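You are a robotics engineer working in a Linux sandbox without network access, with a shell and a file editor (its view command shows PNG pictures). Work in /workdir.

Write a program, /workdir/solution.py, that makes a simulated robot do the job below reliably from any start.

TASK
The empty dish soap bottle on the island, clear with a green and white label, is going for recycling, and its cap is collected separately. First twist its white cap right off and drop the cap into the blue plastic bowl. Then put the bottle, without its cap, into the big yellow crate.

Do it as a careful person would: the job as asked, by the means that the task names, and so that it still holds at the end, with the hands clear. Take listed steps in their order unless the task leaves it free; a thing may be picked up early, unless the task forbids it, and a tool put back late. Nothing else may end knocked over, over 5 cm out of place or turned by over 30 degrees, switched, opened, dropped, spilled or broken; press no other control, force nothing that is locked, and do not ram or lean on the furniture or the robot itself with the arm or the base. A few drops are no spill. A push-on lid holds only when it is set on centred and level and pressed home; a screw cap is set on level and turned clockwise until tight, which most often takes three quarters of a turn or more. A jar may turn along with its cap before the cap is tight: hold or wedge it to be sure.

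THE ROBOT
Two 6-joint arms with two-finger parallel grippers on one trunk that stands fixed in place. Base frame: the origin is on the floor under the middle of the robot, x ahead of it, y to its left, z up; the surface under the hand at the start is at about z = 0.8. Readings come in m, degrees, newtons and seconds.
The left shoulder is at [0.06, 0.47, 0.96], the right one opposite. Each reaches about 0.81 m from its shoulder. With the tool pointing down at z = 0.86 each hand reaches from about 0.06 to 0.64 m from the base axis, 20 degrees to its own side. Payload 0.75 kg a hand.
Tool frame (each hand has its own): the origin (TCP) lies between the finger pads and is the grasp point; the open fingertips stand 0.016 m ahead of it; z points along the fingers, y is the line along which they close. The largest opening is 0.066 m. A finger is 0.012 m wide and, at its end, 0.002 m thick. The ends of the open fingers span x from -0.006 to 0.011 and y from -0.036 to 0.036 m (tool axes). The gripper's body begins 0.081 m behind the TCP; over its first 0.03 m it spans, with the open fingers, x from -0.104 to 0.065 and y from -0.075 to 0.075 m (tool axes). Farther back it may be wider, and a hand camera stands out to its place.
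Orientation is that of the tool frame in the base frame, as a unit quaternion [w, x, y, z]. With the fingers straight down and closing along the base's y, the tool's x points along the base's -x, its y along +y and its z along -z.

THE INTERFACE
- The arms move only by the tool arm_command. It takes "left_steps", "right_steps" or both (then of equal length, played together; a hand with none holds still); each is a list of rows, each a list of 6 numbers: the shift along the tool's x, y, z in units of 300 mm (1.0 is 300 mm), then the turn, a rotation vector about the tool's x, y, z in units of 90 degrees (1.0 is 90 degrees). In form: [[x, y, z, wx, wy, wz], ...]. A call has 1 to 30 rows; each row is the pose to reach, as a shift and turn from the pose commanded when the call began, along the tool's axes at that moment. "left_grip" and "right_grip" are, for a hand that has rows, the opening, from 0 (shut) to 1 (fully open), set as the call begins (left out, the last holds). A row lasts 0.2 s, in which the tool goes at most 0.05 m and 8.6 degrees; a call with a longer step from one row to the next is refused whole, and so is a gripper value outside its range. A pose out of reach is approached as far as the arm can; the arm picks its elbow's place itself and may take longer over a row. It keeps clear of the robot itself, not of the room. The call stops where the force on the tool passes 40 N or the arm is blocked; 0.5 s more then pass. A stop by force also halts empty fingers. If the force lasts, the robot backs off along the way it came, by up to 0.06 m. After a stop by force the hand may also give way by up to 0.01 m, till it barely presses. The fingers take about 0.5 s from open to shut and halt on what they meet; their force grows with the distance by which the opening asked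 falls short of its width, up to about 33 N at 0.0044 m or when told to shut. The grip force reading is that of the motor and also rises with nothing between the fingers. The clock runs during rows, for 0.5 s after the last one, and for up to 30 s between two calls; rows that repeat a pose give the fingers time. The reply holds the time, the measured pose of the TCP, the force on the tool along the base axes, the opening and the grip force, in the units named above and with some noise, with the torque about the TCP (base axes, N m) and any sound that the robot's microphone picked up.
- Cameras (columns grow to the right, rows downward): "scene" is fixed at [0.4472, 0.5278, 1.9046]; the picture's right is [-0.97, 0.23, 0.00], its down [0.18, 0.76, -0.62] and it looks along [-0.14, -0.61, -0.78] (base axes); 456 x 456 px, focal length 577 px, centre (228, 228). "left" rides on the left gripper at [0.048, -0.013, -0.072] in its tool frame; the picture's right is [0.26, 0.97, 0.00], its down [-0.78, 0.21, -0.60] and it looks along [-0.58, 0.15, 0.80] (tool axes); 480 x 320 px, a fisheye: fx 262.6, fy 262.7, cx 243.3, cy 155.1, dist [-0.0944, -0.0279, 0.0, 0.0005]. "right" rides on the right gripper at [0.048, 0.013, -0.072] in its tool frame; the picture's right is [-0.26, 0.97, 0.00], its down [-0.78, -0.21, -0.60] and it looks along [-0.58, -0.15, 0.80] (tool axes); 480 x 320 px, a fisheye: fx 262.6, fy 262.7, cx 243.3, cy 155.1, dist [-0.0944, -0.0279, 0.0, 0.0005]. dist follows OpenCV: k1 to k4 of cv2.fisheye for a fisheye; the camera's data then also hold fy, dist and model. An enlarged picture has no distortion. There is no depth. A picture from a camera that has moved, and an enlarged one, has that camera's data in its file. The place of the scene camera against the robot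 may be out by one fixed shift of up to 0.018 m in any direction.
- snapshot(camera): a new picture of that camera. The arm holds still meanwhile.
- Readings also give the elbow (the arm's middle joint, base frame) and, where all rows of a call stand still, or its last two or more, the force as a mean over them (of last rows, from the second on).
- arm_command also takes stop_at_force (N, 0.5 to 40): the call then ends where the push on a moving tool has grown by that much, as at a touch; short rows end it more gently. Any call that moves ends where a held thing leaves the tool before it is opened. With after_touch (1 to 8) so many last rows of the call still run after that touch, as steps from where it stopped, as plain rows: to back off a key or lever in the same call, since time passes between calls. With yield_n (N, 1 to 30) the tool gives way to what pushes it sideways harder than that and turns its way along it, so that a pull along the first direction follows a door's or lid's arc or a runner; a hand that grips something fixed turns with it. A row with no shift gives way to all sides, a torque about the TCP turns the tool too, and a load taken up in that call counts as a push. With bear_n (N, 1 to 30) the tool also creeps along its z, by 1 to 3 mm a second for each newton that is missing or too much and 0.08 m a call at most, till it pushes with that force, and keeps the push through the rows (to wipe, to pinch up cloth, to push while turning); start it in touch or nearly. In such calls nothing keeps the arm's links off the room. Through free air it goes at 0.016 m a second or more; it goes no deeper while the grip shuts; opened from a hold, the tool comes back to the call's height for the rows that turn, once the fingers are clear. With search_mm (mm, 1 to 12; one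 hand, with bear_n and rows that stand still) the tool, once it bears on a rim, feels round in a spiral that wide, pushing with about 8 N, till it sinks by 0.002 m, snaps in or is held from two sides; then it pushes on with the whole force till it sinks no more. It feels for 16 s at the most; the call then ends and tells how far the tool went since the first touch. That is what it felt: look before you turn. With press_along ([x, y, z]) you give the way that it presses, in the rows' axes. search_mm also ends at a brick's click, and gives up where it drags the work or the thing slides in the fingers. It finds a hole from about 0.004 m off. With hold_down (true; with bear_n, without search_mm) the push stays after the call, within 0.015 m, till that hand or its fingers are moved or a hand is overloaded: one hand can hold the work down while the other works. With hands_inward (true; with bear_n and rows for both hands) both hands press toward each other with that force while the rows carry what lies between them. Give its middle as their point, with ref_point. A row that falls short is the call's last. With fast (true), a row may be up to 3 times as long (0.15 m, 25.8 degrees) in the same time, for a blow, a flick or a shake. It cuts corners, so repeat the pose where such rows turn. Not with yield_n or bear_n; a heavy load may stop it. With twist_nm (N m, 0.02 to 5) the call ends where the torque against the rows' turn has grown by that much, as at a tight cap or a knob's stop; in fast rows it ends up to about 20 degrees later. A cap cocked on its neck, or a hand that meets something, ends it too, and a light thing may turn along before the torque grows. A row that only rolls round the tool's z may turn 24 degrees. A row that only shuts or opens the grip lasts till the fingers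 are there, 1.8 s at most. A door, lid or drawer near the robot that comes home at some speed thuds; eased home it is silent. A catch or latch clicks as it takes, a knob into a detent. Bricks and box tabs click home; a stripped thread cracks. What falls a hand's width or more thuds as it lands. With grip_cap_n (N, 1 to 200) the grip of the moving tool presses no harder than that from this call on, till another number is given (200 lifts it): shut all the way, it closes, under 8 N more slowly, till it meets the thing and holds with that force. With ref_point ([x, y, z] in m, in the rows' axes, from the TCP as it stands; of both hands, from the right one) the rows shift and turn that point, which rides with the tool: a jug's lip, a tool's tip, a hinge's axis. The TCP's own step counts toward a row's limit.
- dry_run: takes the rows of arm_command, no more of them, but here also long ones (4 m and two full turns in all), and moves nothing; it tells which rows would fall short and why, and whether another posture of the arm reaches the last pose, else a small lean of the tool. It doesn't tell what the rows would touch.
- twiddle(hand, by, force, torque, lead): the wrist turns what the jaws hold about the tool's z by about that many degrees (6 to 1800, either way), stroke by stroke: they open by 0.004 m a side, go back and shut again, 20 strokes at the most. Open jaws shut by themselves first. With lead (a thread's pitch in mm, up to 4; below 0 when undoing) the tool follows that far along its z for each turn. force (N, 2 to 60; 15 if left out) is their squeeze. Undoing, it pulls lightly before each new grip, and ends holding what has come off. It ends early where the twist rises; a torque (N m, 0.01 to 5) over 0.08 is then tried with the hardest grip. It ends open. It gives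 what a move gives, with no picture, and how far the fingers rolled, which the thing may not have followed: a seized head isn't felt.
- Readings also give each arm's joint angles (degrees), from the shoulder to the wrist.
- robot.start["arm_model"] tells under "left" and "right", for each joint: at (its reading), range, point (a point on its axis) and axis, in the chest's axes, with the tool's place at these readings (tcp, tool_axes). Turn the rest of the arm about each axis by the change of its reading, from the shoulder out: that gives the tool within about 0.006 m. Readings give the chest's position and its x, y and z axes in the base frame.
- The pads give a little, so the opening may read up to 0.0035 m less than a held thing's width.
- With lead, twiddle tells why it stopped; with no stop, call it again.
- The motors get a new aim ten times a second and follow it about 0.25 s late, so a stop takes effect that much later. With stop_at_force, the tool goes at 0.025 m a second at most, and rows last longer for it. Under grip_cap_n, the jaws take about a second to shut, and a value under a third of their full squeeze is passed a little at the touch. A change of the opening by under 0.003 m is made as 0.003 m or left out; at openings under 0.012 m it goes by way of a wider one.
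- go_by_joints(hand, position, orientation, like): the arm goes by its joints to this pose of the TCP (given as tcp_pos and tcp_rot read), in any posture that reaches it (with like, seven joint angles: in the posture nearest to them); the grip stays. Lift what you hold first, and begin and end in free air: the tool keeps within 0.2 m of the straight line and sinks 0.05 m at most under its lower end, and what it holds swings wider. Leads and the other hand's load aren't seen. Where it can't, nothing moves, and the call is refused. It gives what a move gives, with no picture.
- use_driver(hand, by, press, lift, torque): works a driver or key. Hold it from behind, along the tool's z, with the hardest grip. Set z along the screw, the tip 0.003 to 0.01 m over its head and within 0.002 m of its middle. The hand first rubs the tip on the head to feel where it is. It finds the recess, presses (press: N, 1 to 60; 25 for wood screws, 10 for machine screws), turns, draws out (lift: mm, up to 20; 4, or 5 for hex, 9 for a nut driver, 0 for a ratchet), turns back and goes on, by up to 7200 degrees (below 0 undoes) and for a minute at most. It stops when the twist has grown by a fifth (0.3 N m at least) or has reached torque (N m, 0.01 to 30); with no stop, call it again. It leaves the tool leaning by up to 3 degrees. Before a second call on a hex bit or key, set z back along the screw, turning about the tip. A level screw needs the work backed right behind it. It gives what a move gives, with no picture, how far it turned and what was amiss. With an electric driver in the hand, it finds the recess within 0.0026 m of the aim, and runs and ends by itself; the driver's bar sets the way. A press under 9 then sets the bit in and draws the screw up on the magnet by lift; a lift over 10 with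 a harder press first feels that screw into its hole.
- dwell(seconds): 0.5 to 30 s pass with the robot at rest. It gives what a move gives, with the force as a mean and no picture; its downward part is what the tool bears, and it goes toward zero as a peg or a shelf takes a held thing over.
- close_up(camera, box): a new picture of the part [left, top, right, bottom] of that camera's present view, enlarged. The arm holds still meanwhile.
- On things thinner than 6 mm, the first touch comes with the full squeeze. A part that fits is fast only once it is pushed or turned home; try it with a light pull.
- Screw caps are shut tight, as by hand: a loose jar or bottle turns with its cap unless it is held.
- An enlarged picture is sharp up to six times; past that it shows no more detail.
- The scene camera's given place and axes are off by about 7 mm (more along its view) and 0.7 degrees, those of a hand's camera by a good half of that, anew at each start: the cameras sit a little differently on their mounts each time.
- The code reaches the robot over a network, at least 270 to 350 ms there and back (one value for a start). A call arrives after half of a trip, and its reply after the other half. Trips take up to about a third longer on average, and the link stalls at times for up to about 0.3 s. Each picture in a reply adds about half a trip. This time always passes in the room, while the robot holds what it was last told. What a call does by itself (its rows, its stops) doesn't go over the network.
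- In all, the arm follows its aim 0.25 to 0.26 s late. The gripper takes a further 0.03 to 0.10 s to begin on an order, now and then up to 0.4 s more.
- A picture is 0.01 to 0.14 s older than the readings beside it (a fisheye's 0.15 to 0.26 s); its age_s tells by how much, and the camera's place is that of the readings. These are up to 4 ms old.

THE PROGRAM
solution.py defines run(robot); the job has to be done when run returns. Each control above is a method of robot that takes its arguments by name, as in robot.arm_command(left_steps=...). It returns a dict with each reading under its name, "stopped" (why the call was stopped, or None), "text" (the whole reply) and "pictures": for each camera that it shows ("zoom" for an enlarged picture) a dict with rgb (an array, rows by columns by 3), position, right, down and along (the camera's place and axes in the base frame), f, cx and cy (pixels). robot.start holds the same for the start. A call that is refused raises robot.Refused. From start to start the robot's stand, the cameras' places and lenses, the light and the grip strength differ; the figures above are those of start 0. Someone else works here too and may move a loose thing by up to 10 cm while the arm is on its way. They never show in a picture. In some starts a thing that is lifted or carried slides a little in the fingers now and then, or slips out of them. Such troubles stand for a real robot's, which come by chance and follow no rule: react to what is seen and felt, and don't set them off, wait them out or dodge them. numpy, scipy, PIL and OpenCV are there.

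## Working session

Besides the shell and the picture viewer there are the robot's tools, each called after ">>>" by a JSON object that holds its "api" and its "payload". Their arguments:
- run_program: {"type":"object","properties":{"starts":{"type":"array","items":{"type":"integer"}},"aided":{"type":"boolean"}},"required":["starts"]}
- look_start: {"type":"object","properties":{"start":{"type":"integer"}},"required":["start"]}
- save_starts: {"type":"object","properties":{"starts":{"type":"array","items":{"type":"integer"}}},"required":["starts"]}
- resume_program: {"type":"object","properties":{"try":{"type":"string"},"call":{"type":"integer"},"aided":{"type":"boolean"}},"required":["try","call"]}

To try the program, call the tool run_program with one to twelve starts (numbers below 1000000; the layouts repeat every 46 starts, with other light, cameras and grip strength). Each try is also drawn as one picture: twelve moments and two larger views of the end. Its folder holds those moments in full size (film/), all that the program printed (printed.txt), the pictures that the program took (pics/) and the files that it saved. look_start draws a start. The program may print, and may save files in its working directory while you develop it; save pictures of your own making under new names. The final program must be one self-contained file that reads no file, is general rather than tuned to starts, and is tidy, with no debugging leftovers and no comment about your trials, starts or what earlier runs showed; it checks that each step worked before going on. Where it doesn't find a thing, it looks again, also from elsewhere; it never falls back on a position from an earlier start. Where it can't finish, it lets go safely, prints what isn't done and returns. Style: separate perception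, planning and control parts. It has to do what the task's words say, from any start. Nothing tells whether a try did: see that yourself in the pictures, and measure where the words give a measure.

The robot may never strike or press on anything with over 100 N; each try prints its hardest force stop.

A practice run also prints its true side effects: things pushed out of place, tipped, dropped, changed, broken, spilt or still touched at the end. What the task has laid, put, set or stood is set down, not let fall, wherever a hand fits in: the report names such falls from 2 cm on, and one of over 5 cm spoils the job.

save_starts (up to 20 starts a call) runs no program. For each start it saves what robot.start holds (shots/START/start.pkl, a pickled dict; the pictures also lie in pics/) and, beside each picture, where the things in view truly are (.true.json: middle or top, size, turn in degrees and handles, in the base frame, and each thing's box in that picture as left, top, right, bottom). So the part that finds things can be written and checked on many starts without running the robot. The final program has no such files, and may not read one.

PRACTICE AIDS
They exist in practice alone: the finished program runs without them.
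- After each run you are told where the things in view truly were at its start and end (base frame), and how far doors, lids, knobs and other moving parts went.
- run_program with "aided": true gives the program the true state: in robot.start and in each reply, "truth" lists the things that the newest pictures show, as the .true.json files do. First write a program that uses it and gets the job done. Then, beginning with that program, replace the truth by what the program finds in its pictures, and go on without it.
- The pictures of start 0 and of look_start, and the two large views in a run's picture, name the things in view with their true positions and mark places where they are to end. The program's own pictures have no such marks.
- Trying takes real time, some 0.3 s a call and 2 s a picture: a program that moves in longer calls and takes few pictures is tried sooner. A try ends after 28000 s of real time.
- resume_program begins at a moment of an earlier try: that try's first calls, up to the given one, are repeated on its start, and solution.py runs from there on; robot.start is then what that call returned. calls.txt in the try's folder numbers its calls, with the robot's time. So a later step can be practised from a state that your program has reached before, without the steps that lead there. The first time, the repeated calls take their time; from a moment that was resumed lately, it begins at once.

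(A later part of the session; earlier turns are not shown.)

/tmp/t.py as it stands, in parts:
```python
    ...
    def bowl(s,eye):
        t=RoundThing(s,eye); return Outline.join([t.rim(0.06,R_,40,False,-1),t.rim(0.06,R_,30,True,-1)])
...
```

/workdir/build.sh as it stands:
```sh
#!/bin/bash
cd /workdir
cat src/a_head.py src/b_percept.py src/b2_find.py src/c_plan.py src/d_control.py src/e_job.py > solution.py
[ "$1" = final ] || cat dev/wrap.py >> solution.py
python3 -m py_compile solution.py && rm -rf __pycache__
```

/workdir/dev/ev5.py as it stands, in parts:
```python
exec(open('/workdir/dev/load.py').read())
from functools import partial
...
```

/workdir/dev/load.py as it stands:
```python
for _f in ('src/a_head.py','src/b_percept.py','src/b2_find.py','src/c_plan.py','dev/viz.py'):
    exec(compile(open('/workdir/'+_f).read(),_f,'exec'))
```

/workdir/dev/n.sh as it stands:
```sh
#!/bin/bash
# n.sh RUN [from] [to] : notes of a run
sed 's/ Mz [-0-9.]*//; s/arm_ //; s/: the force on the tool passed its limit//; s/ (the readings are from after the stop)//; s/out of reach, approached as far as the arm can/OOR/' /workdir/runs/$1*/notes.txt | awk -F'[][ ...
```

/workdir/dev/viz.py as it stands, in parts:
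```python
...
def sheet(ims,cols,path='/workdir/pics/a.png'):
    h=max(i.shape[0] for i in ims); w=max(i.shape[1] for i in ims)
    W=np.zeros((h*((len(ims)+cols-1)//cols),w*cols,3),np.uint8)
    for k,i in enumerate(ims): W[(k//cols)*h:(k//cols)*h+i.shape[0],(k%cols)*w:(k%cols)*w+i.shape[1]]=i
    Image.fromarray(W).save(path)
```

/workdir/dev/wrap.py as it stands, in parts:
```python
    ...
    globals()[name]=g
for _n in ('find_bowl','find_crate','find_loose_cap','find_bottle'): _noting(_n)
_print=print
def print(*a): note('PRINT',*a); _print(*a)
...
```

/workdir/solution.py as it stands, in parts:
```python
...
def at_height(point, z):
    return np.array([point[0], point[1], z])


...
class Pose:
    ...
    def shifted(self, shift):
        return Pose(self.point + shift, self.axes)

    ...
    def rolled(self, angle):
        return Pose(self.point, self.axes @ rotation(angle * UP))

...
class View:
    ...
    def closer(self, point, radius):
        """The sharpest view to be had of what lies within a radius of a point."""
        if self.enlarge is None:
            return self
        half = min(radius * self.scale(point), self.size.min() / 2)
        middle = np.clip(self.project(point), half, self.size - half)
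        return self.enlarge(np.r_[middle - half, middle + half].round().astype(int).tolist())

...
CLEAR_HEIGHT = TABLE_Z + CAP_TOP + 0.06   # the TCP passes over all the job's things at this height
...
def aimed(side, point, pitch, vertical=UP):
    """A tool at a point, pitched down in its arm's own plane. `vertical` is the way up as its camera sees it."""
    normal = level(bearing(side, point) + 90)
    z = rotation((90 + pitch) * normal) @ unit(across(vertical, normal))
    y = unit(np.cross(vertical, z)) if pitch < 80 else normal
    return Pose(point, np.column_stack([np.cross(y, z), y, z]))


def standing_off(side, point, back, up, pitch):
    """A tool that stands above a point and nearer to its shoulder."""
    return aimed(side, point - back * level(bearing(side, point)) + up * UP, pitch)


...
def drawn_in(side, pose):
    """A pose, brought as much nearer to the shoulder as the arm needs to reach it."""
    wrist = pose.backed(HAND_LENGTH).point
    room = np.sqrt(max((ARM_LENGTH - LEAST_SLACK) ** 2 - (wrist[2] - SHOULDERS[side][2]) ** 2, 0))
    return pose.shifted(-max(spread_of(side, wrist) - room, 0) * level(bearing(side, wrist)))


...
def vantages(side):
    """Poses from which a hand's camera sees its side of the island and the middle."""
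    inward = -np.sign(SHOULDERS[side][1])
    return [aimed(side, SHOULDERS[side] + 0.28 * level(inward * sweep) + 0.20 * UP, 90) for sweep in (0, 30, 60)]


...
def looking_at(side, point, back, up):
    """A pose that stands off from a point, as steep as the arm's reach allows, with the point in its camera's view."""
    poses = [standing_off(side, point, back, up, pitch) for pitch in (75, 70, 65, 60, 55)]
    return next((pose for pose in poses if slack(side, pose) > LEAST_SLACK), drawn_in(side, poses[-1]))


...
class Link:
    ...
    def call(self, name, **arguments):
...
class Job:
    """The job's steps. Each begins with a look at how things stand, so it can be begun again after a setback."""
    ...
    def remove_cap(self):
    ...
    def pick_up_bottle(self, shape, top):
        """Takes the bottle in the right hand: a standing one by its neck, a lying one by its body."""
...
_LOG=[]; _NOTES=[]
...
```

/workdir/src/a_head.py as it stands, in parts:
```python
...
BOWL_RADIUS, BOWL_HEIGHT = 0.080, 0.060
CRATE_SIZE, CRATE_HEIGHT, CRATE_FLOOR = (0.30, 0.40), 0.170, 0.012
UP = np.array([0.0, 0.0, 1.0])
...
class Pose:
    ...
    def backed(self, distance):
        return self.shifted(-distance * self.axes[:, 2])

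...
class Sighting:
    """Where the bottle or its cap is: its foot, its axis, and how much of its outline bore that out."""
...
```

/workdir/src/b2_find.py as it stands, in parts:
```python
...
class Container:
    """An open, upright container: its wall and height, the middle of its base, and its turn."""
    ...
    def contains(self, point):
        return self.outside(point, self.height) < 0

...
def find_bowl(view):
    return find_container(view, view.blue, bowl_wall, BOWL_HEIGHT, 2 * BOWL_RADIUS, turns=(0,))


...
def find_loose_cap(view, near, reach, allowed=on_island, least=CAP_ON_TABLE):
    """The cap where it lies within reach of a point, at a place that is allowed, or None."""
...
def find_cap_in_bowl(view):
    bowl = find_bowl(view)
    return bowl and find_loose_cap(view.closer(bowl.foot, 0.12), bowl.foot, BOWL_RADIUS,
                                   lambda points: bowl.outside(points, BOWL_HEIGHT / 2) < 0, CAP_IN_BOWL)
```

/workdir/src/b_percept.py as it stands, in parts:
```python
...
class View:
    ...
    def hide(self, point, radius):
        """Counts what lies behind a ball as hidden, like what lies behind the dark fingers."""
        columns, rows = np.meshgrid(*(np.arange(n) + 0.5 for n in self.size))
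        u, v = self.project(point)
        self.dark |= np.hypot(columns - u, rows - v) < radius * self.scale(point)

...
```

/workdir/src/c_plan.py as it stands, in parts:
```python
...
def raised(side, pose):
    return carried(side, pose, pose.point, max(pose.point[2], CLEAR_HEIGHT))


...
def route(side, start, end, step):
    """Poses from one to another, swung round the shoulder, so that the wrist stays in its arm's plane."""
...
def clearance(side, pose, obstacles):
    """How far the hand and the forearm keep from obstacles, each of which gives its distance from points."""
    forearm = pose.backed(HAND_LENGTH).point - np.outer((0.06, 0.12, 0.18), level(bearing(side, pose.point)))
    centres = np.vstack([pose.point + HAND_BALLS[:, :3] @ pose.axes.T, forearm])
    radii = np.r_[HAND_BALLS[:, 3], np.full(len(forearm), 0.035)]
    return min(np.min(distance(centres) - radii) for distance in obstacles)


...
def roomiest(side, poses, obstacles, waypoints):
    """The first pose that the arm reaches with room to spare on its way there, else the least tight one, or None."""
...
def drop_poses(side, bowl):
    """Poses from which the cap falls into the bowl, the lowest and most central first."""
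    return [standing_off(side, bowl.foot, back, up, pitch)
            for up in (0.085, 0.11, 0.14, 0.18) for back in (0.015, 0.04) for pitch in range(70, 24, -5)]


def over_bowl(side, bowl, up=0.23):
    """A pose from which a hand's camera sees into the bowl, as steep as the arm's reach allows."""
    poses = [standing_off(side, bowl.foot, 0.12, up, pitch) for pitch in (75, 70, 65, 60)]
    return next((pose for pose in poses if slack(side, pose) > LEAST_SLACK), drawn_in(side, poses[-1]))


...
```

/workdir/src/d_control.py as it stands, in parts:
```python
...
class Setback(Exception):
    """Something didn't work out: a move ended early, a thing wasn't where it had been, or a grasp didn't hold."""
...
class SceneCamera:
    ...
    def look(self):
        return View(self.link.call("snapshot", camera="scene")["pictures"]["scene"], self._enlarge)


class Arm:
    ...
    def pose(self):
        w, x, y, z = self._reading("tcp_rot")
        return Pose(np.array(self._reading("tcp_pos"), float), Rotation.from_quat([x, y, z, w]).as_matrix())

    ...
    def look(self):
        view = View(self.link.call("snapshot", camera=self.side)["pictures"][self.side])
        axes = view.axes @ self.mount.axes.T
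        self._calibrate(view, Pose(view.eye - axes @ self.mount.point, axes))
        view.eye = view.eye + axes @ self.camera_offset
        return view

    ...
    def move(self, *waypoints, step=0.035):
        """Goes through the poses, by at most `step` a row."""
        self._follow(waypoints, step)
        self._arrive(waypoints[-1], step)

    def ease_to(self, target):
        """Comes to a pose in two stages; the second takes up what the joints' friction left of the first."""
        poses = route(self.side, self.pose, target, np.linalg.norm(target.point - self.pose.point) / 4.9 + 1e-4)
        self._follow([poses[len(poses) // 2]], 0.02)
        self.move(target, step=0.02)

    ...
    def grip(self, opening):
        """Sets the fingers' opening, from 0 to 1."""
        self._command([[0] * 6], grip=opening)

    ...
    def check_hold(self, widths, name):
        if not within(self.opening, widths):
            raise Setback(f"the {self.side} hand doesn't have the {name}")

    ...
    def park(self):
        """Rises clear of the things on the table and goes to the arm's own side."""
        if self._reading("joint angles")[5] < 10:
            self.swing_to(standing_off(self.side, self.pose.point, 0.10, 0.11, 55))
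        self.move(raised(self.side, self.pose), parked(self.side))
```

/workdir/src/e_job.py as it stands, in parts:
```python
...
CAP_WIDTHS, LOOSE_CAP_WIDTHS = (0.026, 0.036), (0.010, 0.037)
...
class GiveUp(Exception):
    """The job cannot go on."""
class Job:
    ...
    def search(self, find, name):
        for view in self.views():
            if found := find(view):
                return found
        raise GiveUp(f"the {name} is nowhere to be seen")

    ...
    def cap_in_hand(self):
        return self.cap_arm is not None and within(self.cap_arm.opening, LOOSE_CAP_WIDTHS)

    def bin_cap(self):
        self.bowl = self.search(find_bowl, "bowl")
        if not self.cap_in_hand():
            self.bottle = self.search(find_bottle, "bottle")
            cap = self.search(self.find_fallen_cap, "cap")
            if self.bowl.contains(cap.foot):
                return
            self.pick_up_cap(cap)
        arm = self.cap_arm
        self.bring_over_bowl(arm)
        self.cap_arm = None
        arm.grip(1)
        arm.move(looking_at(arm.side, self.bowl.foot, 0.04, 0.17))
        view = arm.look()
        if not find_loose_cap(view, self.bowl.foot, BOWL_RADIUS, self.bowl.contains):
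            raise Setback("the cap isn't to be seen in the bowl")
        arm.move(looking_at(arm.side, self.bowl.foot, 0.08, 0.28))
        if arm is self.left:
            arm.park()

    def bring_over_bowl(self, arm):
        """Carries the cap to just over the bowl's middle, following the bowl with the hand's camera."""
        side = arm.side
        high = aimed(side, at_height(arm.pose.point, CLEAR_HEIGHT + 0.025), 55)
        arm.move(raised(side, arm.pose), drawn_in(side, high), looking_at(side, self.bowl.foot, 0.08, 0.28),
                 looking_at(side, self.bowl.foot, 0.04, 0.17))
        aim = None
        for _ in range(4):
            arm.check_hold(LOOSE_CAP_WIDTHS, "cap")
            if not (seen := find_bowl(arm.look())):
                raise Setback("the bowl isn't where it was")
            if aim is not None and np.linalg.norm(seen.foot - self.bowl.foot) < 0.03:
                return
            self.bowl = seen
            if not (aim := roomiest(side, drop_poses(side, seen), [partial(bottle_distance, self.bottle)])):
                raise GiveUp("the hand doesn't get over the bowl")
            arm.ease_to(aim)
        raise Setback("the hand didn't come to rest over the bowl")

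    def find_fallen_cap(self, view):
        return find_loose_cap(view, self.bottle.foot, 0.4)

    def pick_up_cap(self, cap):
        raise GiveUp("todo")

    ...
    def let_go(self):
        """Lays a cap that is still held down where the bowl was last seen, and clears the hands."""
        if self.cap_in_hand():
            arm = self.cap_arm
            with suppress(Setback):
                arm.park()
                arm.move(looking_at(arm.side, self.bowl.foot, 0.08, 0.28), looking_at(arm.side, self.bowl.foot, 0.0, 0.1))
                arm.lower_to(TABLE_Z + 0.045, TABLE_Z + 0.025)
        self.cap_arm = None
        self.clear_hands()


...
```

```bash
cd /workdir && python3 - <<'EOF'
p='/workdir/src/e_job.py'; s=open(p).read()
a=s.index("    def bin_cap(self):"); b=s.index("    def find_fallen_cap(")
s=s[:a]+'''    def bin_cap(self):
        self.bowl = self.search(find_bowl, "bowl")
        if not self.cap_in_hand():
            self.bottle = self.search(find_bottle, "bottle")
            cap = self.search(self.find_fallen_cap, "cap")
            if self.bowl.contains(cap.foot):
                return
            self.pick_up_cap(cap)
        arm = self.cap_arm
        self.bring_over_bowl(arm)
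        self.cap_arm = None
        arm.grip(1)
        arm.move(over_bowl(arm.side, self.bowl))
        if not find_cap_in_bowl(arm.look()):
            raise Setback("the cap isn't to be seen in the bowl")
        if arm is self.left:
            arm.park()
        else:
            arm.move(raised(arm.side, arm.pose))

    def bring_over_bowl(self, arm):
        """Carries the cap to just over the bowl's middle, following the bowl with the hand's camera."""
        side, above = arm.side, over_bowl(arm.side, self.bowl)
        arm.move(raised(side, arm.pose), raised(side, above), above)
        aim = None
        for _ in range(4):
            arm.check_hold(LOOSE_CAP_WIDTHS, "cap")
            view = arm.look()
            view.hide(arm.pose.backed(-0.008).point, 0.022)
            if not (seen := find_bowl(view)):
                raise Setback("the bowl isn't where it was")
            if aim and np.linalg.norm(seen.foot - self.bowl.foot) < 0.03:
                return
            self.bowl = seen
            aim = roomiest(side, drop_poses(side, seen), [partial(bottle_distance, self.bottle)], lambda end: [arm.pose, end])
            if not aim:
                raise GiveUp("the hand doesn't get over the bowl")
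            arm.ease_to(aim)
        raise Setback("the hand didn't come to rest over the bowl")

'''+s[b:]
s=s.replace('''        return find_loose_cap(view, self.bottle.foot, 0.4)
''','''        return find_cap_in_bowl(view)
''')
s=s.replace('''                arm.move(looking_at(arm.side, self.bowl.foot, 0.08, 0.28), looking_at(arm.side, self.bowl.foot, 0.0, 0.1))
''','''                above = over_bowl(arm.side, self.bowl)
                arm.move(raised(arm.side, above), above)
''')
open(p,'w').write(s)
p='/workdir/dev/wrap.py'; s=open(p).read()
s=s.replace("'find_loose_cap','find_bottle')","'find_loose_cap','find_bottle')")
open(p,'w').write(s)
EOF
./build.sh; cat > dev/ev3.py <<'EOF'
exec(open('/workdir/dev/load.py').read())
from functools import partial
for yb in (-.05,-.1,-.15):
    B=Sighting(np.array([.37,yb,.8]),UP); W=Container(bowl_wall,BOWL_HEIGHT,np.array([.39,yb+.21,.8])); C=Container(crate_wall,CRATE_HEIGHT,np.array([.40,yb-.35,.8]))
    ob=[partial(bottle_distance,B)]
    for d in ([0,0],[0.02,0.02],[0.02,-0.02],[0.05,0.085],[0.1,0],[-0.04,0.09],[0.07,-0.07]):
        W2=replace(W,foot=W.foot+[*d,0]); t=time.time(); A=over_bowl('right',W2)
        p=roomiest('right',drop_poses('right',W2),ob,lambda e:[A,e])
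        print(yb,d,None if p is None else (np.round(p.point-W2.foot,3),round(np.degrees(np.arcsin(-p.axes[2,2]))),float(round(min(clearance('right',q,ob) for q in route('right',A,p,.02)),3))),'look',np.round(A.point-W2.foot,3),round(np.degrees(np.arcsin(-A.axes[2,2]))),round(clearance('right',A,ob),3),round(time.time()-t,2))
EOF
python3 dev/ev3.py
```

```text
-0.05 [0, 0] (array([-0.007, -0.013,  0.085]), 55, 0.018) look [-0.056 -0.106  0.23 ] 70 0.065 0.03
-0.05 [0.02, 0.02] (array([-0.007, -0.013,  0.085]), 45, 0.026) look [-0.057 -0.106  0.23 ] 65 0.07 0.03
-0.05 [0.02, -0.02] (array([-0.007, -0.013,  0.14 ]), 50, 0.015) look [-0.06  -0.104  0.23 ] 70 0.052 0.03
-0.05 [0.05, 0.085] (array([-0.019, -0.035,  0.085]), 25, 0.017) look [-0.08  -0.151  0.23 ] 60 0.067 0.01
-0.05 [0.1, 0] (array([-0.023, -0.033,  0.14 ]), 40, 0.024) look [-0.07  -0.103  0.23 ] 60 0.065 0.02
-0.05 [-0.04, 0.09] (array([-0.006, -0.014,  0.085]), 30, 0.074) look [-0.051 -0.128  0.23 ] 60 0.093 0.02
-0.05 [0.07, -0.07] (array([-0.009, -0.012,  0.18 ]), 55, 0.031) look [-0.07  -0.098  0.23 ] 75 0.035 0.04
-0.1 [0, 0] (array([-0.007, -0.013,  0.085]), 65, 0.031) look [-0.059 -0.104  0.23 ] 75 0.068 0.04
-0.1 [0.02, 0.02] (array([-0.008, -0.013,  0.085]), 60, 0.047) look [-0.06  -0.104  0.23 ] 75 0.085 0.04
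-0.1 [0.02, -0.02] (array([-0.008, -0.013,  0.085]), 70, 0.022) look [-0.064 -0.102  0.23 ] 75 0.052 0.04
-0.1 [0.05, 0.085] (array([-0.007, -0.013,  0.085]), 35, 0.035) look [-0.063 -0.111  0.23 ] 60 0.088 0.02
-0.1 [0.1, 0] (array([-0.024, -0.032,  0.085]), 60, 0.02) look [-0.071 -0.096  0.23 ] 65 0.076 0.03
-0.1 [-0.04, 0.09] (array([-0.006, -0.014,  0.085]), 45, 0.09) look [-0.048 -0.11   0.23 ] 65 0.11 0.03
-0.1 [0.07, -0.07] (array([-0.009, -0.012,  0.11 ]), 70, 0.019) look [-0.074 -0.094  0.23 ] 75 0.032 0.04
-0.15 [0, 0] (array([-0.008, -0.013,  0.085]), 70, 0.037) look [-0.063 -0.102  0.23 ] 75 0.069 0.04
-0.15 [0.02, 0.02] (array([-0.008, -0.013,  0.085]), 70, 0.055) look [-0.064 -0.101  0.23 ] 75 0.085 0.04
-0.15 [0.02, -0.02] (array([-0.008, -0.012,  0.085]), 70, 0.021) look [-0.068 -0.099  0.23 ] 75 0.054 0.04
-0.15 [0.05, 0.085] (array([-0.008, -0.013,  0.085]), 50, 0.056) look [-0.063 -0.102  0.23 ] 65 0.103 0.03
-0.15 [0.1, 0] (array([-0.009, -0.012,  0.085]), 60, 0.022) look [-0.076 -0.093  0.23 ] 75 0.091 0.04
-0.15 [-0.04, 0.09] (array([-0.006, -0.014,  0.085]), 60, 0.109) look [-0.051 -0.109  0.23 ] 75 0.128 0.04
-0.15 [0.07, -0.07] (array([-0.01 , -0.011,  0.085]), 70, 0.012) look [-0.079 -0.091  0.23 ] 75 0.029 0.04
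```

>>> {"api": "run_program", "payload": {"starts": [5,7,9], "aided": true}}

```text
start 5: the program ran to its end; ended at 133 s after 85 calls; force stops 0; side effects: none; picture: runs/015_start5/film.png
truly, at the start (base frame, m): dish soap bottle middle [0.37, -0.1, 0.906], turned -90.0 degrees; recycling crate middle [0.4, -0.45, 0.885], turned -90.0 degrees; dish soap bottle cap middle [0.37, -0.1, 1.008], turned -90.0 degrees; coffee mill crank middle [0.642, 0.327, 0.95], turned to 0.0 degrees (shut 0.0, open 360.0); squeezed orange peel middle [0.585, -0.365, 0.816], turned -90.0 degrees
truly, at the end (base frame, m): dish soap bottle middle [0.437, -0.459, 0.919], turned -136.0 degrees; recycling crate middle [0.4, -0.45, 0.885], turned -90.0 degrees; orange half middle [0.605, -0.505, 0.824], turned -90.0 degrees; squeezed orange peel middle [0.585, -0.365, 0.816], turned -90.0 degrees
truly, parts that move: coffee mill crank turns from 0 (shut) to 360 (open) degrees: 0 at the start, 0 to 0 on the way, 0 at the end; juicer arm turns from -70 (shut) to 0 (open) degrees: -70 at the start, -70 to -70 on the way, -70 at the end; juicer reamer turns from 0 (shut) to 360 (open) degrees: -0 at the start, -0 to -0 on the way, -0 at the end; blender speed dial turns from 0 (shut) to 100 (open) degrees: 0 at the start, 0 to 0 on the way, 0 at the end
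The cap is in the bowl and the bottle is in the crate.

start 7: the program ran to its end; ended at 140 s after 93 calls; force stops 0; side effects: none; picture: runs/015_start7/film.png
truly, at the start (base frame, m): dish soap bottle middle [0.37, -0.15, 0.906], turned -90.0 degrees; recycling crate middle [0.4, -0.5, 0.885], turned -90.0 degrees; dish soap bottle cap middle [0.37, -0.15, 1.008], turned -90.0 degrees; squeezed orange peel middle [0.585, -0.415, 0.816], turned -90.0 degrees; coffee mill crank middle [0.642, 0.277, 0.95], turned to 0.0 degrees (shut 0.0, open 360.0)
truly, at the end (base frame, m): dish soap bottle middle [0.435, -0.491, 0.919], turned -141.0 degrees; recycling crate middle [0.4, -0.5, 0.885], turned -90.0 degrees; squeezed orange peel middle [0.585, -0.415, 0.816], turned -90.0 degrees; coffee mill crank middle [0.642, 0.277, 0.95], turned to 0.0 degrees (shut 0.0, open 360.0); orange half middle [0.605, -0.555, 0.824], turned -90.0 degrees
truly, parts that move: coffee mill crank turns from 0 (shut) to 360 (open) degrees: 0 at the start, 0 to 0 on the way, 0 at the end; juicer arm turns from -70 (shut) to 0 (open) degrees: -70 at the start, -70 to -70 on the way, -70 at the end; juicer reamer turns from 0 (shut) to 360 (open) degrees: -0 at the start, -0 to -0 on the way, -0 at the end; blender speed dial turns from 0 (shut) to 100 (open) degrees: 0 at the start, 0 to 0 on the way, 0 at the end; blender rotor turns from 0 (shut) to 360 (open) degrees: 0 at the start, 0 to 0 on the way, 0 at the end
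The cap is in the bowl and the bottle is in the crate.

start 9: the program ran to its end; ended at 132 s after 88 calls; force stops 0; side effects: none; picture: runs/015_start9/film.png
truly, at the start (base frame, m): dish soap bottle middle [0.37, -0.05, 0.906], turned -90.0 degrees; recycling crate middle [0.4, -0.4, 0.885], turned -90.0 degrees; dish soap bottle cap middle [0.37, -0.05, 1.008], turned -90.0 degrees; coffee mill crank middle [0.642, 0.378, 0.95], turned to 0.0 degrees (shut 0.0, open 360.0)
truly, at the end (base frame, m): dish soap bottle middle [0.411, -0.39, 0.919], turned -134.0 degrees; recycling crate middle [0.4, -0.4, 0.885], turned -90.0 degrees; orange half middle [0.605, -0.455, 0.824], turned -90.0 degrees
truly, parts that move: coffee mill crank turns from 0 (shut) to 360 (open) degrees: 0 at the start, 0 to 0 on the way, 0 at the end; juicer arm turns from -70 (shut) to 0 (open) degrees: -70 at the start, -70 to -70 on the way, -70 at the end; juicer reamer turns from 0 (shut) to 360 (open) degrees: -0 at the start, -0 to -0 on the way, -0 at the end; blender speed dial turns from 0 (shut) to 100 (open) degrees: 0 at the start, 0 to 0 on the way, 0 at the end
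The cap is in the bowl and the bottle is in the crate.
```

```bash
cd /workdir && W=150 dev/n.sh 015_start9 38 90 | grep -v '  T ' | sed 's/ F \[[^]]*\]//; s/array//g' | cut -c1-130 | head -64; cat > dev/x_drop.py <<'EOF'

def _experiment(robot):
    job=Job(robot); R=job.right
    rng=np.random.default_rng(int(robot.start['pictures']['scene']['f']*7))
    job.remove_cap()
    b=job.bottle.foot
    def pictures(names):
        R.park(); job.link_dwell=R.link.call('dwell',seconds=2)
        v=job.scene.look()
        T=[t for t in _LOG[-1][2]['truth'] if t['name'] in names]
        print('truth',[(t['name'],t['centre'],t.get('tilt')) for t in T])
        for t in T: v.closer(np.array(t['centre']),0.17)
        for pose in vantages('right')[1:]:
            R.move(pose); R.look()
        for t in T:
            R.move(drawn_in('right',standing_off('right',at_height(t['centre'],CLEAR_HEIGHT),0.06,0.02,90))); R.look()
    # the cap falls between the bottle and the bowl
    R.move(drawn_in('right',aimed('right',at_height(b+[rng.uniform(0.0,0.1),0.075,0],1.07),65)))
    R.grip(1); job.cap_arm=None
    pictures(['dish soap bottle cap'])
    job.pick_up_bottle(open_bottle,ring_outline)
    R.move(R.pose.shifted(0.04*UP),step=0.01)
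    R.move(aimed('right',at_height(b+[0.03,-0.04,0],1.07),float(rng.choice([35,72]))).rolled(rng.uniform(-20,20)))
    R.grip(1); R.move(drawn_in('right',R.pose.backed(0.05)))
    pictures(['dish soap bottle'])
_run=_experiment
EOF
./build.sh; cat dev/x_drop.py >> solution.py
```

```text
[38] r t=57.6 n 3  [0.3607, -0.0442, 1.0471] w 0.0301 33.2 q [57, 30, 50, -6, 93, -158]  
[39] r t=59.0 n 3  [0.3395, -0.0719, 1.0542] w 0.0301 33.1 q [55, 30, 49, 0, 104, -160]  
[40] r t=61.5 n 8  [0.3379, -0.0733, 1.0596] w 0.0298 32.6 q [55, 29, 48, 0, 104, -1]  
[41] l t=62.7 n 1 {'left_grip': 1.0} [0.3671, -0.0567, 0.9174] w 0.066 0.1 q [60, 31, 104, 1, -28, 1]  
[42] l t=64.7 n 6  [0.3294, 0.0085, 0.9279] w 0.066 0.0 q [60, 19, 122, 1, -33, 1]  
[43] go_b l t=67.2 n 0  [0.2788, 0.0958, 1.0188] w 0.066 0.1 q [60, -4, 109, 0, 43, 0]  
[44] l t=71.4 n 17  [0.3214, 0.4727, 1.1564] w 0.066 0.0 q [-2, -22, 94, 2, 98, -2]  
[45]    find_bowl (([0.3882, 0.1621]), -11, '', '')
[46] r t=74.2 n 7  [0.3327, 0.0527, 1.0487] w 0.0298 33.2 q [63, 35, 42, 0, 81, 0]  
[47]    find_bowl (([0.3948, 0.1818]), -3, '', '')
[48] r t=76.8 n 6  [0.366, 0.1187, 0.975] w 0.0298 33.0 q [63, 44, 45, 0, 56, 0]  
[49] r t=78.5 n 4  [0.3864, 0.1705, 0.9401] w 0.0298 33.3 q [63, 54, 37, 0, 44, 0]  
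[50]    find_bowl (([0.4134, 0.1805]), 12, '', '')
[51] r t=80.2 n 1 {'right_grip': 1.0} [0.3871, 0.1729, 0.9418] w 0.066 0.1 q [63, 54, 36, 0, 44, 0]  heard: thud
[52] r t=82.0 n 4  [0.3398, 0.0778, 1.005] w 0.066 0.0 q [63, 40, 42, 0, 74, 0]  
[53] r t=83.0 n 1  [0.3402, 0.0761, 1.0273] w 0.066 0.1 q [63, 39, 40, 0, 76, 0]  
[54]    find_bowl (([0.3967, 0.1817]), 7, '', '')
[54]    find_loose_cap (([0.4102, 0.2003]), 0, ([0., 0., 1.]), False)
[55] r t=84.8 n 2  [0.3303, 0.0551, 1.0768] w 0.066 0.0 q [63, 35, 38, 0, 82, 0]  
[57]    fit capped_bottle at [ 0.3665 -0.0505  0.9136] moved [ 0.5 -0.4  3.6] axis [ 0.5 -0.3] sup 0.79 
[57]    fit open_bottle at [ 0.3664 -0.0512  0.9126] moved [ 0.4 -1.1  2.6] axis [ 0.  -0.2] sup 0.89 
[57]    find_bottle (([ 0.3666, -0.0533]), 0, ([0., 0., 1.]), False)
[58]    find_crate (([ 0.4034, -0.3935]), -6, '', '')
[59] r t=90.1 n 5  [0.3263, -0.1097, 1.1046] w 0.066 0.0 q [53, 7, 74, 0, 82, 0]  
[60]    fit open_bottle at [ 0.3722 -0.0367  1.0009] moved [ 5.6 16.5  3.8] axis [-5.6  0. ] sup 0.84 tool [-54.2   5.3 124.2]
[61] r t=92.3 n 2  [0.3381, -0.0928, 1.0708] w 0.066 0.0 q [54, 2, 90, 0, 59, -4]  
[62] r t=93.6 n 2  [0.3438, -0.0763, 1.0501] w 0.066 0.0 q [54, 1, 99, 0, 42, -8]  
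[63]    fit ring_outline at [ 0.3688 -0.0372  1.0017] moved [-3.4 -0.5  0.9] axis [-4.7  0.8] sup 0.78 tool [-6.   0.2 67.1]
[64] r t=95.4 n 2  [0.3471, -0.0705, 1.044] w 0.066 0.1 q [54, 2, 99, 0, 40, -8]  
[65] r t=96.6 n 2  [0.3567, -0.0572, 1.02] w 0.066 0.1 q [54, 7, 96, 0, 39, -8]  
[66]    fit ring_outline at [ 0.3652 -0.0407  1.0025] moved [-3.6 -3.5  0.7] axis [-6.5  0.9] sup 0.82 tool [-4.   1.1 25.5]
[67] r t=98.5 n 2  [0.3635, -0.047, 1.0021] w 0.066 0.1 q [54, 10, 96, 0, 36, -9]  
[68] r t=99.6 n 1  [0.3678, -0.0384, 0.9917] w 0.066 0.0 q [54, 12, 96, 0, 33, -10]  
[69]    fit ring_outline at [ 0.3631 -0.0404  1.001 ] moved [-2.1  0.3 -1.4] axis [-6.8  1. ] sup 0.70 tool [-2.9  1.1 -9.4]
[70] r t=101.9 n 4  [0.3639, -0.0418, 0.9827] w 0.066 0.1 q [55, 12, 97, 0, 33, -11]  
[71]    fit ring_outline at [ 0.3625 -0.0395  1.0014] moved [-0.6  0.9  0.3] axis [-6.9  0.9] sup 0.75 tool [-12.3  -0.5 -13.8]
[72] r t=104.3 n 1 {'right_grip': 0.0} [0.3648, -0.0397, 0.9841] w 0.0418 32.8 q [55, 12, 97, 0, 33, -11]  
[73] r t=106.6 n 5  [0.3645, -0.0383, 1.0031] w 0.0291 33.1 q [55, 12, 93, 0, 39, -11]  
[74] r t=108.8 n 7  [0.3595, -0.0465, 1.2386] w 0.026 33.1 q [55, 15, 44, 0, 81, -11]  
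[75] r t=112.0 n 12  [0.4065, -0.3919, 1.2128] w 0.0201 32.5 q [12, -20, 88, 1, 74, -10]  
[76]    find_crate (([ 0.3977, -0.3871]), 0, '', '')
[77] r t=115.1 n 6  [0.4077, -0.3942, 1.1089] w 0.0201 33.1 q [12, -23, 112, 1, 55, -11]  
[78] r t=116.9 n 4  [0.4048, -0.3907, 1.0471] w 0.0201 32.9 q [13, -24, 124, 1, 41, -11]  
[79] r t=118.3 n 3  [0.4042, -0.3908, 1.0417] w 0.0201 33.0 q [13, -24, 125, 1, 40, -11]  
[80] r t=119.8 n 3  [0.4042, -0.3908, 1.0382] w 0.0201 33.2 q [13, -24, 126, 1, 38, -11]  
[81] r t=121.2 n 3  [0.4036, -0.391, 1.0329] w 0.0201 32.5 q [12, -24, 127, 1, 37, -11]  
[82] r t=122.6 n 3  [0.4037, -0.3913, 1.0274] w 0.0201 32.7 q [12, -23, 128, 1, 36, -11]  
[83] r t=124.1 n 3  [0.4056, -0.3905, 1.0251] w 0.0201 32.8 q [13, -23, 129, 1, 34, -11]  
[84] r t=125.5 n 1 {'right_grip': 1.0} [0.4044, -0.3903, 1.0216] w 0.0657 0.1 q [13, -23, 129, 1, 34, -11]  
[85] r t=127.5 n 6  [0.3555, -0.4015, 1.07] w 0.0657 0.1 q [12, -34, 127, 1, 50, -11]  
[86] r t=129.3 n 5  [0.3421, -0.4098, 1.1046] w 0.0657 0.1 q [12, -24, 107, 0, 80, 0]  
[87]    fit open_bottle at [ 0.4227 -0.3944  0.9305] moved [ 9.4  1.2 20.5] axis [-4.8  3.9] sup 0.80 tool [-29.8  -1.3 190.7]
[88] r t=132.2 n 4  [0.3184, -0.4699, 1.161] w 0.0657 0.1 q [0, -22, 93, 0, 99, 0]  
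[88] PRINT The cap is in the bowl and the bottle is in the crate.
```

>>> {"api": "run_program", "payload": {"starts": [18,20,22,24,27,29], "aided": true}}

```text
start 18: the program ran to its end; ended at 124 s after 80 calls; force stops 0; side effects: none; picture: runs/016_start18/film.png
truly, at the start (base frame, m): dish soap bottle middle [0.37, -0.15, 0.906], turned -90.0 degrees; recycling crate middle [0.4, -0.5, 0.885], turned -90.0 degrees; dish soap bottle cap middle [0.37, -0.15, 1.008], turned -90.0 degrees; coffee mill crank middle [0.642, 0.277, 0.95], turned to 0.0 degrees (shut 0.0, open 360.0)
truly, at the end (base frame, m): 
truly, parts that move: coffee mill crank turns from 0 (shut) to 360 (open) degrees: 0 at the start, 0 to 0 on the way, 0 at the end
truth []
truth [('dish soap bottle', [0.319, -0.187, 0.829], 90)]

start 20: the program ran to its end; ended at 127 s after 82 calls; force stops 0; side effects: none; picture: runs/016_start20/film.png
truly, at the start (base frame, m): dish soap bottle middle [0.37, -0.15, 0.906], turned -90.0 degrees; recycling crate middle [0.4, -0.5, 0.885], turned -90.0 degrees; dish soap bottle cap middle [0.37, -0.15, 1.008], turned -90.0 degrees
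truly, at the end (base frame, m): dish soap bottle middle [0.463, -0.149, 0.829], turned -60.0 degrees; recycling crate middle [0.4, -0.5, 0.885], turned -90.0 degrees; dish soap bottle cap middle [0.43, -0.022, 0.816], turned -8.0 degrees; ground coffee tin middle [0.6, -0.13, 0.825], turned -90.0 degrees; teaspoon middle [0.59, -0.281, 0.802], turned 0.0 degrees; plastic bowl middle [0.39, 0.06, 0.83], turned -90.0 degrees; coffee bean cup middle [0.61, -0.03, 0.83], turned -90.0 degrees; coffee cup middle [0.68, -0.239, 0.828], turned -90.0 degrees; squeezed orange peel middle [0.585, -0.415, 0.816], turned -90.0 degrees; juice glass middle [0.668, -0.41, 0.848], turned -90.0 degrees; pastry brush middle [0.72, -0.092, 0.806], turned -90.0 degrees; coffee mill crank middle [0.642, 0.277, 0.95], turned to 0.0 degrees (shut 0.0, open 360.0)
truly, parts that move: coffee mill crank turns from 0 (shut) to 360 (open) degrees: 0 at the start, 0 to 0 on the way, 0 at the end
truth []
truth [('dish soap bottle', [0.463, -0.149, 0.829], 90)]

start 22: the program ran to its end; ended at 129 s after 84 calls; force stops 0; side effects: none; picture: runs/016_start22/film.png
truly, at the start (base frame, m): dish soap bottle middle [0.37, -0.15, 0.906], turned -90.0 degrees; recycling crate middle [0.4, -0.5, 0.885], turned -90.0 degrees; dish soap bottle cap middle [0.37, -0.15, 1.008], turned -90.0 degrees; coffee mill crank middle [0.642, 0.278, 0.95], turned to 0.0 degrees (shut 0.0, open 360.0)
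truly, at the end (base frame, m): dish soap bottle middle [0.47, -0.162, 0.829], turned -64.0 degrees; recycling crate middle [0.4, -0.5, 0.885], turned -90.0 degrees; ground coffee tin middle [0.6, -0.13, 0.825], turned -90.0 degrees; teaspoon middle [0.59, -0.281, 0.802], turned 0.0 degrees; coffee bean cup middle [0.61, -0.03, 0.83], turned -90.0 degrees; plastic bowl middle [0.39, 0.06, 0.83], turned -90.0 degrees; coffee cup middle [0.68, -0.239, 0.828], turned -90.0 degrees; squeezed orange peel middle [0.585, -0.415, 0.816], turned -90.0 degrees; juice glass middle [0.668, -0.41, 0.848], turned -90.0 degrees; dish soap bottle cap middle [0.588, 0.062, 0.808], turned -123.0 degrees; pastry brush middle [0.72, -0.091, 0.806], turned -90.0 degrees; coffee mill crank middle [0.642, 0.278, 0.95], turned to 0.0 degrees (shut 0.0, open 360.0)
truly, parts that move: coffee mill crank turns from 0 (shut) to 360 (open) degrees: 0 at the start, 0 to 0 on the way, 0 at the end; coffee flask pump slides from 0 (shut) to 20 (open) mm: -0 at the start, -0 to -0 on the way, -0 at the end
truth []
truth [('dish soap bottle', [0.47, -0.162, 0.829], 90)]

start 24: the program ran to its end; ended at 131 s after 81 calls; force stops 0; side effects: none; picture: runs/016_start24/film.png
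truly, at the start (base frame, m): dish soap bottle middle [0.37, -0.15, 0.906], turned -90.0 degrees; recycling crate middle [0.4, -0.5, 0.885], turned -90.0 degrees; dish soap bottle cap middle [0.37, -0.15, 1.008], turned -90.0 degrees; coffee mill crank middle [0.642, 0.278, 0.95], turned to 0.0 degrees (shut 0.0, open 360.0)
truly, at the end (base frame, m): dish soap bottle middle [0.473, -0.185, 0.829], turned -84.0 degrees; recycling crate middle [0.4, -0.5, 0.885], turned -90.0 degrees; ground coffee tin middle [0.6, -0.13, 0.825], turned -90.0 degrees; teaspoon middle [0.59, -0.281, 0.802], turned 0.0 degrees; coffee cup middle [0.68, -0.239, 0.828], turned -90.0 degrees; coffee bean cup middle [0.61, -0.03, 0.83], turned -90.0 degrees; squeezed orange peel middle [0.585, -0.415, 0.816], turned -90.0 degrees; plastic bowl middle [0.39, 0.06, 0.83], turned -90.0 degrees; juice glass middle [0.668, -0.41, 0.848], turned -90.0 degrees; pastry brush middle [0.72, -0.091, 0.806], turned -90.0 degrees; coffee mill crank middle [0.642, 0.278, 0.95], turned to 0.0 degrees (shut 0.0, open 360.0); juicer reamer middle [0.79, -0.41, 0.958], turned to -0.0 degrees (shut 0.0, open 360.0)
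truly, parts that move: coffee mill crank turns from 0 (shut) to 360 (open) degrees: 0 at the start, 0 to 0 on the way, 0 at the end; juicer reamer turns from 0 (shut) to 360 (open) degrees: -0 at the start, -0 to -0 on the way, -0 at the end
truth []
truth [('dish soap bottle', [0.473, -0.185, 0.829], 90)]

start 27: the program ran to its end; ended at 126 s after 80 calls; force stops 0; side effects: dish soap/cap on the floor; picture: runs/016_start27/film.png
truly, at the start (base frame, m): dish soap bottle middle [0.37, -0.1, 0.906], turned -90.0 degrees; recycling crate middle [0.4, -0.45, 0.885], turned -90.0 degrees; dish soap bottle cap middle [0.37, -0.1, 1.008], turned -90.0 degrees; coffee mill crank middle [0.642, 0.327, 0.95], turned to 0.0 degrees (shut 0.0, open 360.0)
truly, at the end (base frame, m): dish soap bottle middle [0.355, -0.186, 0.829], turned -61.0 degrees; recycling crate middle [0.4, -0.45, 0.885], turned -90.0 degrees; teaspoon middle [0.59, -0.231, 0.802], turned 0.0 degrees; coffee mill crank middle [0.642, 0.327, 0.95], turned to 0.0 degrees (shut 0.0, open 360.0); squeezed orange peel middle [0.585, -0.365, 0.816], turned -90.0 degrees; ground coffee tin middle [0.6, -0.08, 0.825], turned -90.0 degrees; plastic bowl middle [0.39, 0.11, 0.83], turned -90.0 degrees
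truly, parts that move: coffee mill crank turns from 0 (shut) to 360 (open) degrees: 0 at the start, 0 to 0 on the way, 0 at the end; juicer reamer turns from 0 (shut) to 360 (open) degrees: -0 at the start, -0 to -0 on the way, -0 at the end
truth []
truth [('dish soap bottle', [0.355, -0.186, 0.829], 90)]

start 29: the program ran to its end; ended at 118 s after 78 calls; force stops 0; side effects: none; picture: runs/016_start29/film.png
truly, at the start (base frame, m): dish soap bottle middle [0.37, -0.1, 0.906], turned -90.0 degrees; recycling crate middle [0.4, -0.45, 0.885], turned -90.0 degrees; dish soap bottle cap middle [0.37, -0.1, 1.008], turned -90.0 degrees; coffee mill crank middle [0.642, 0.327, 0.95], turned to 0.0 degrees (shut 0.0, open 360.0)
truly, at the end (base frame, m): dish soap bottle middle [0.335, -0.152, 0.829], turned -63.0 degrees; recycling crate middle [0.4, -0.45, 0.885], turned -90.0 degrees; dish soap bottle cap middle [0.326, 0.022, 0.816], turned 162.0 degrees; coffee mill crank middle [0.642, 0.327, 0.95], turned to 0.0 degrees (shut 0.0, open 360.0); teaspoon middle [0.59, -0.231, 0.802], turned 0.0 degrees; plastic bowl middle [0.39, 0.111, 0.83], turned -89.0 degrees; ground coffee tin middle [0.6, -0.08, 0.825], turned -90.0 degrees; squeezed orange peel middle [0.585, -0.365, 0.816], turned -90.0 degrees
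truly, parts that move: coffee mill crank turns from 0 (shut) to 360 (open) degrees: 0 at the start, 0 to 0 on the way, 0 at the end
truth []
truth [('dish soap bottle', [0.335, -0.152, 0.829], 90)]
```

```bash
cd /workdir && python3 - <<'EOF'
exec(open('/workdir/dev/load.py').read())
ims=[]
for st in (18,20,22,24,27,29):
    s,L=pickle.load(open(f'runs/016_start{st}/log.pkl','rb')); C=[e for e in L if e[0]!='fit']
    D=[i for i,e in enumerate(C) if e[0]=='dwell']
    caps=[(i,t['centre'],t.get('tilt')) for i,e in enumerate(C) if i>D[0] for t in e[2].get('truth',[]) if t['name'].endswith('cap')]
    print(st,D,caps[:1],caps[-1:])
    P=[list(e[2]['pictures'].values())[0]['rgb'] for e in C[D[1]:] if e[2].get('pictures')]
    for im in (P[1],P[2],P[-1]):
        ims.append(cv2.resize(im,(im.shape[1]*240//im.shape[0],240),interpolation=cv2.INTER_AREA))
rows=[np.hstack(ims[k:k+3]) for k in range(0,18,3)]
sheet(rows,2)
EOF
```

```text
18 [48, 71] [] []
20 [50, 73] [(56, [0.43, -0.022, 0.816], 90)] [(81, [0.43, -0.022, 0.816], 90)]
22 [52, 75] [(60, [0.588, 0.062, 0.808], 0)] [(83, [0.588, 0.062, 0.808], 0)]
24 [48, 72] [(60, [0.649, 0.104, 0.816], 90)] [(67, [0.649, 0.104, 0.816], 90)]
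27 [48, 71] [] []
29 [46, 69] [(50, [0.326, 0.022, 0.816], 90)] [(77, [0.326, 0.022, 0.816], 90)]
```

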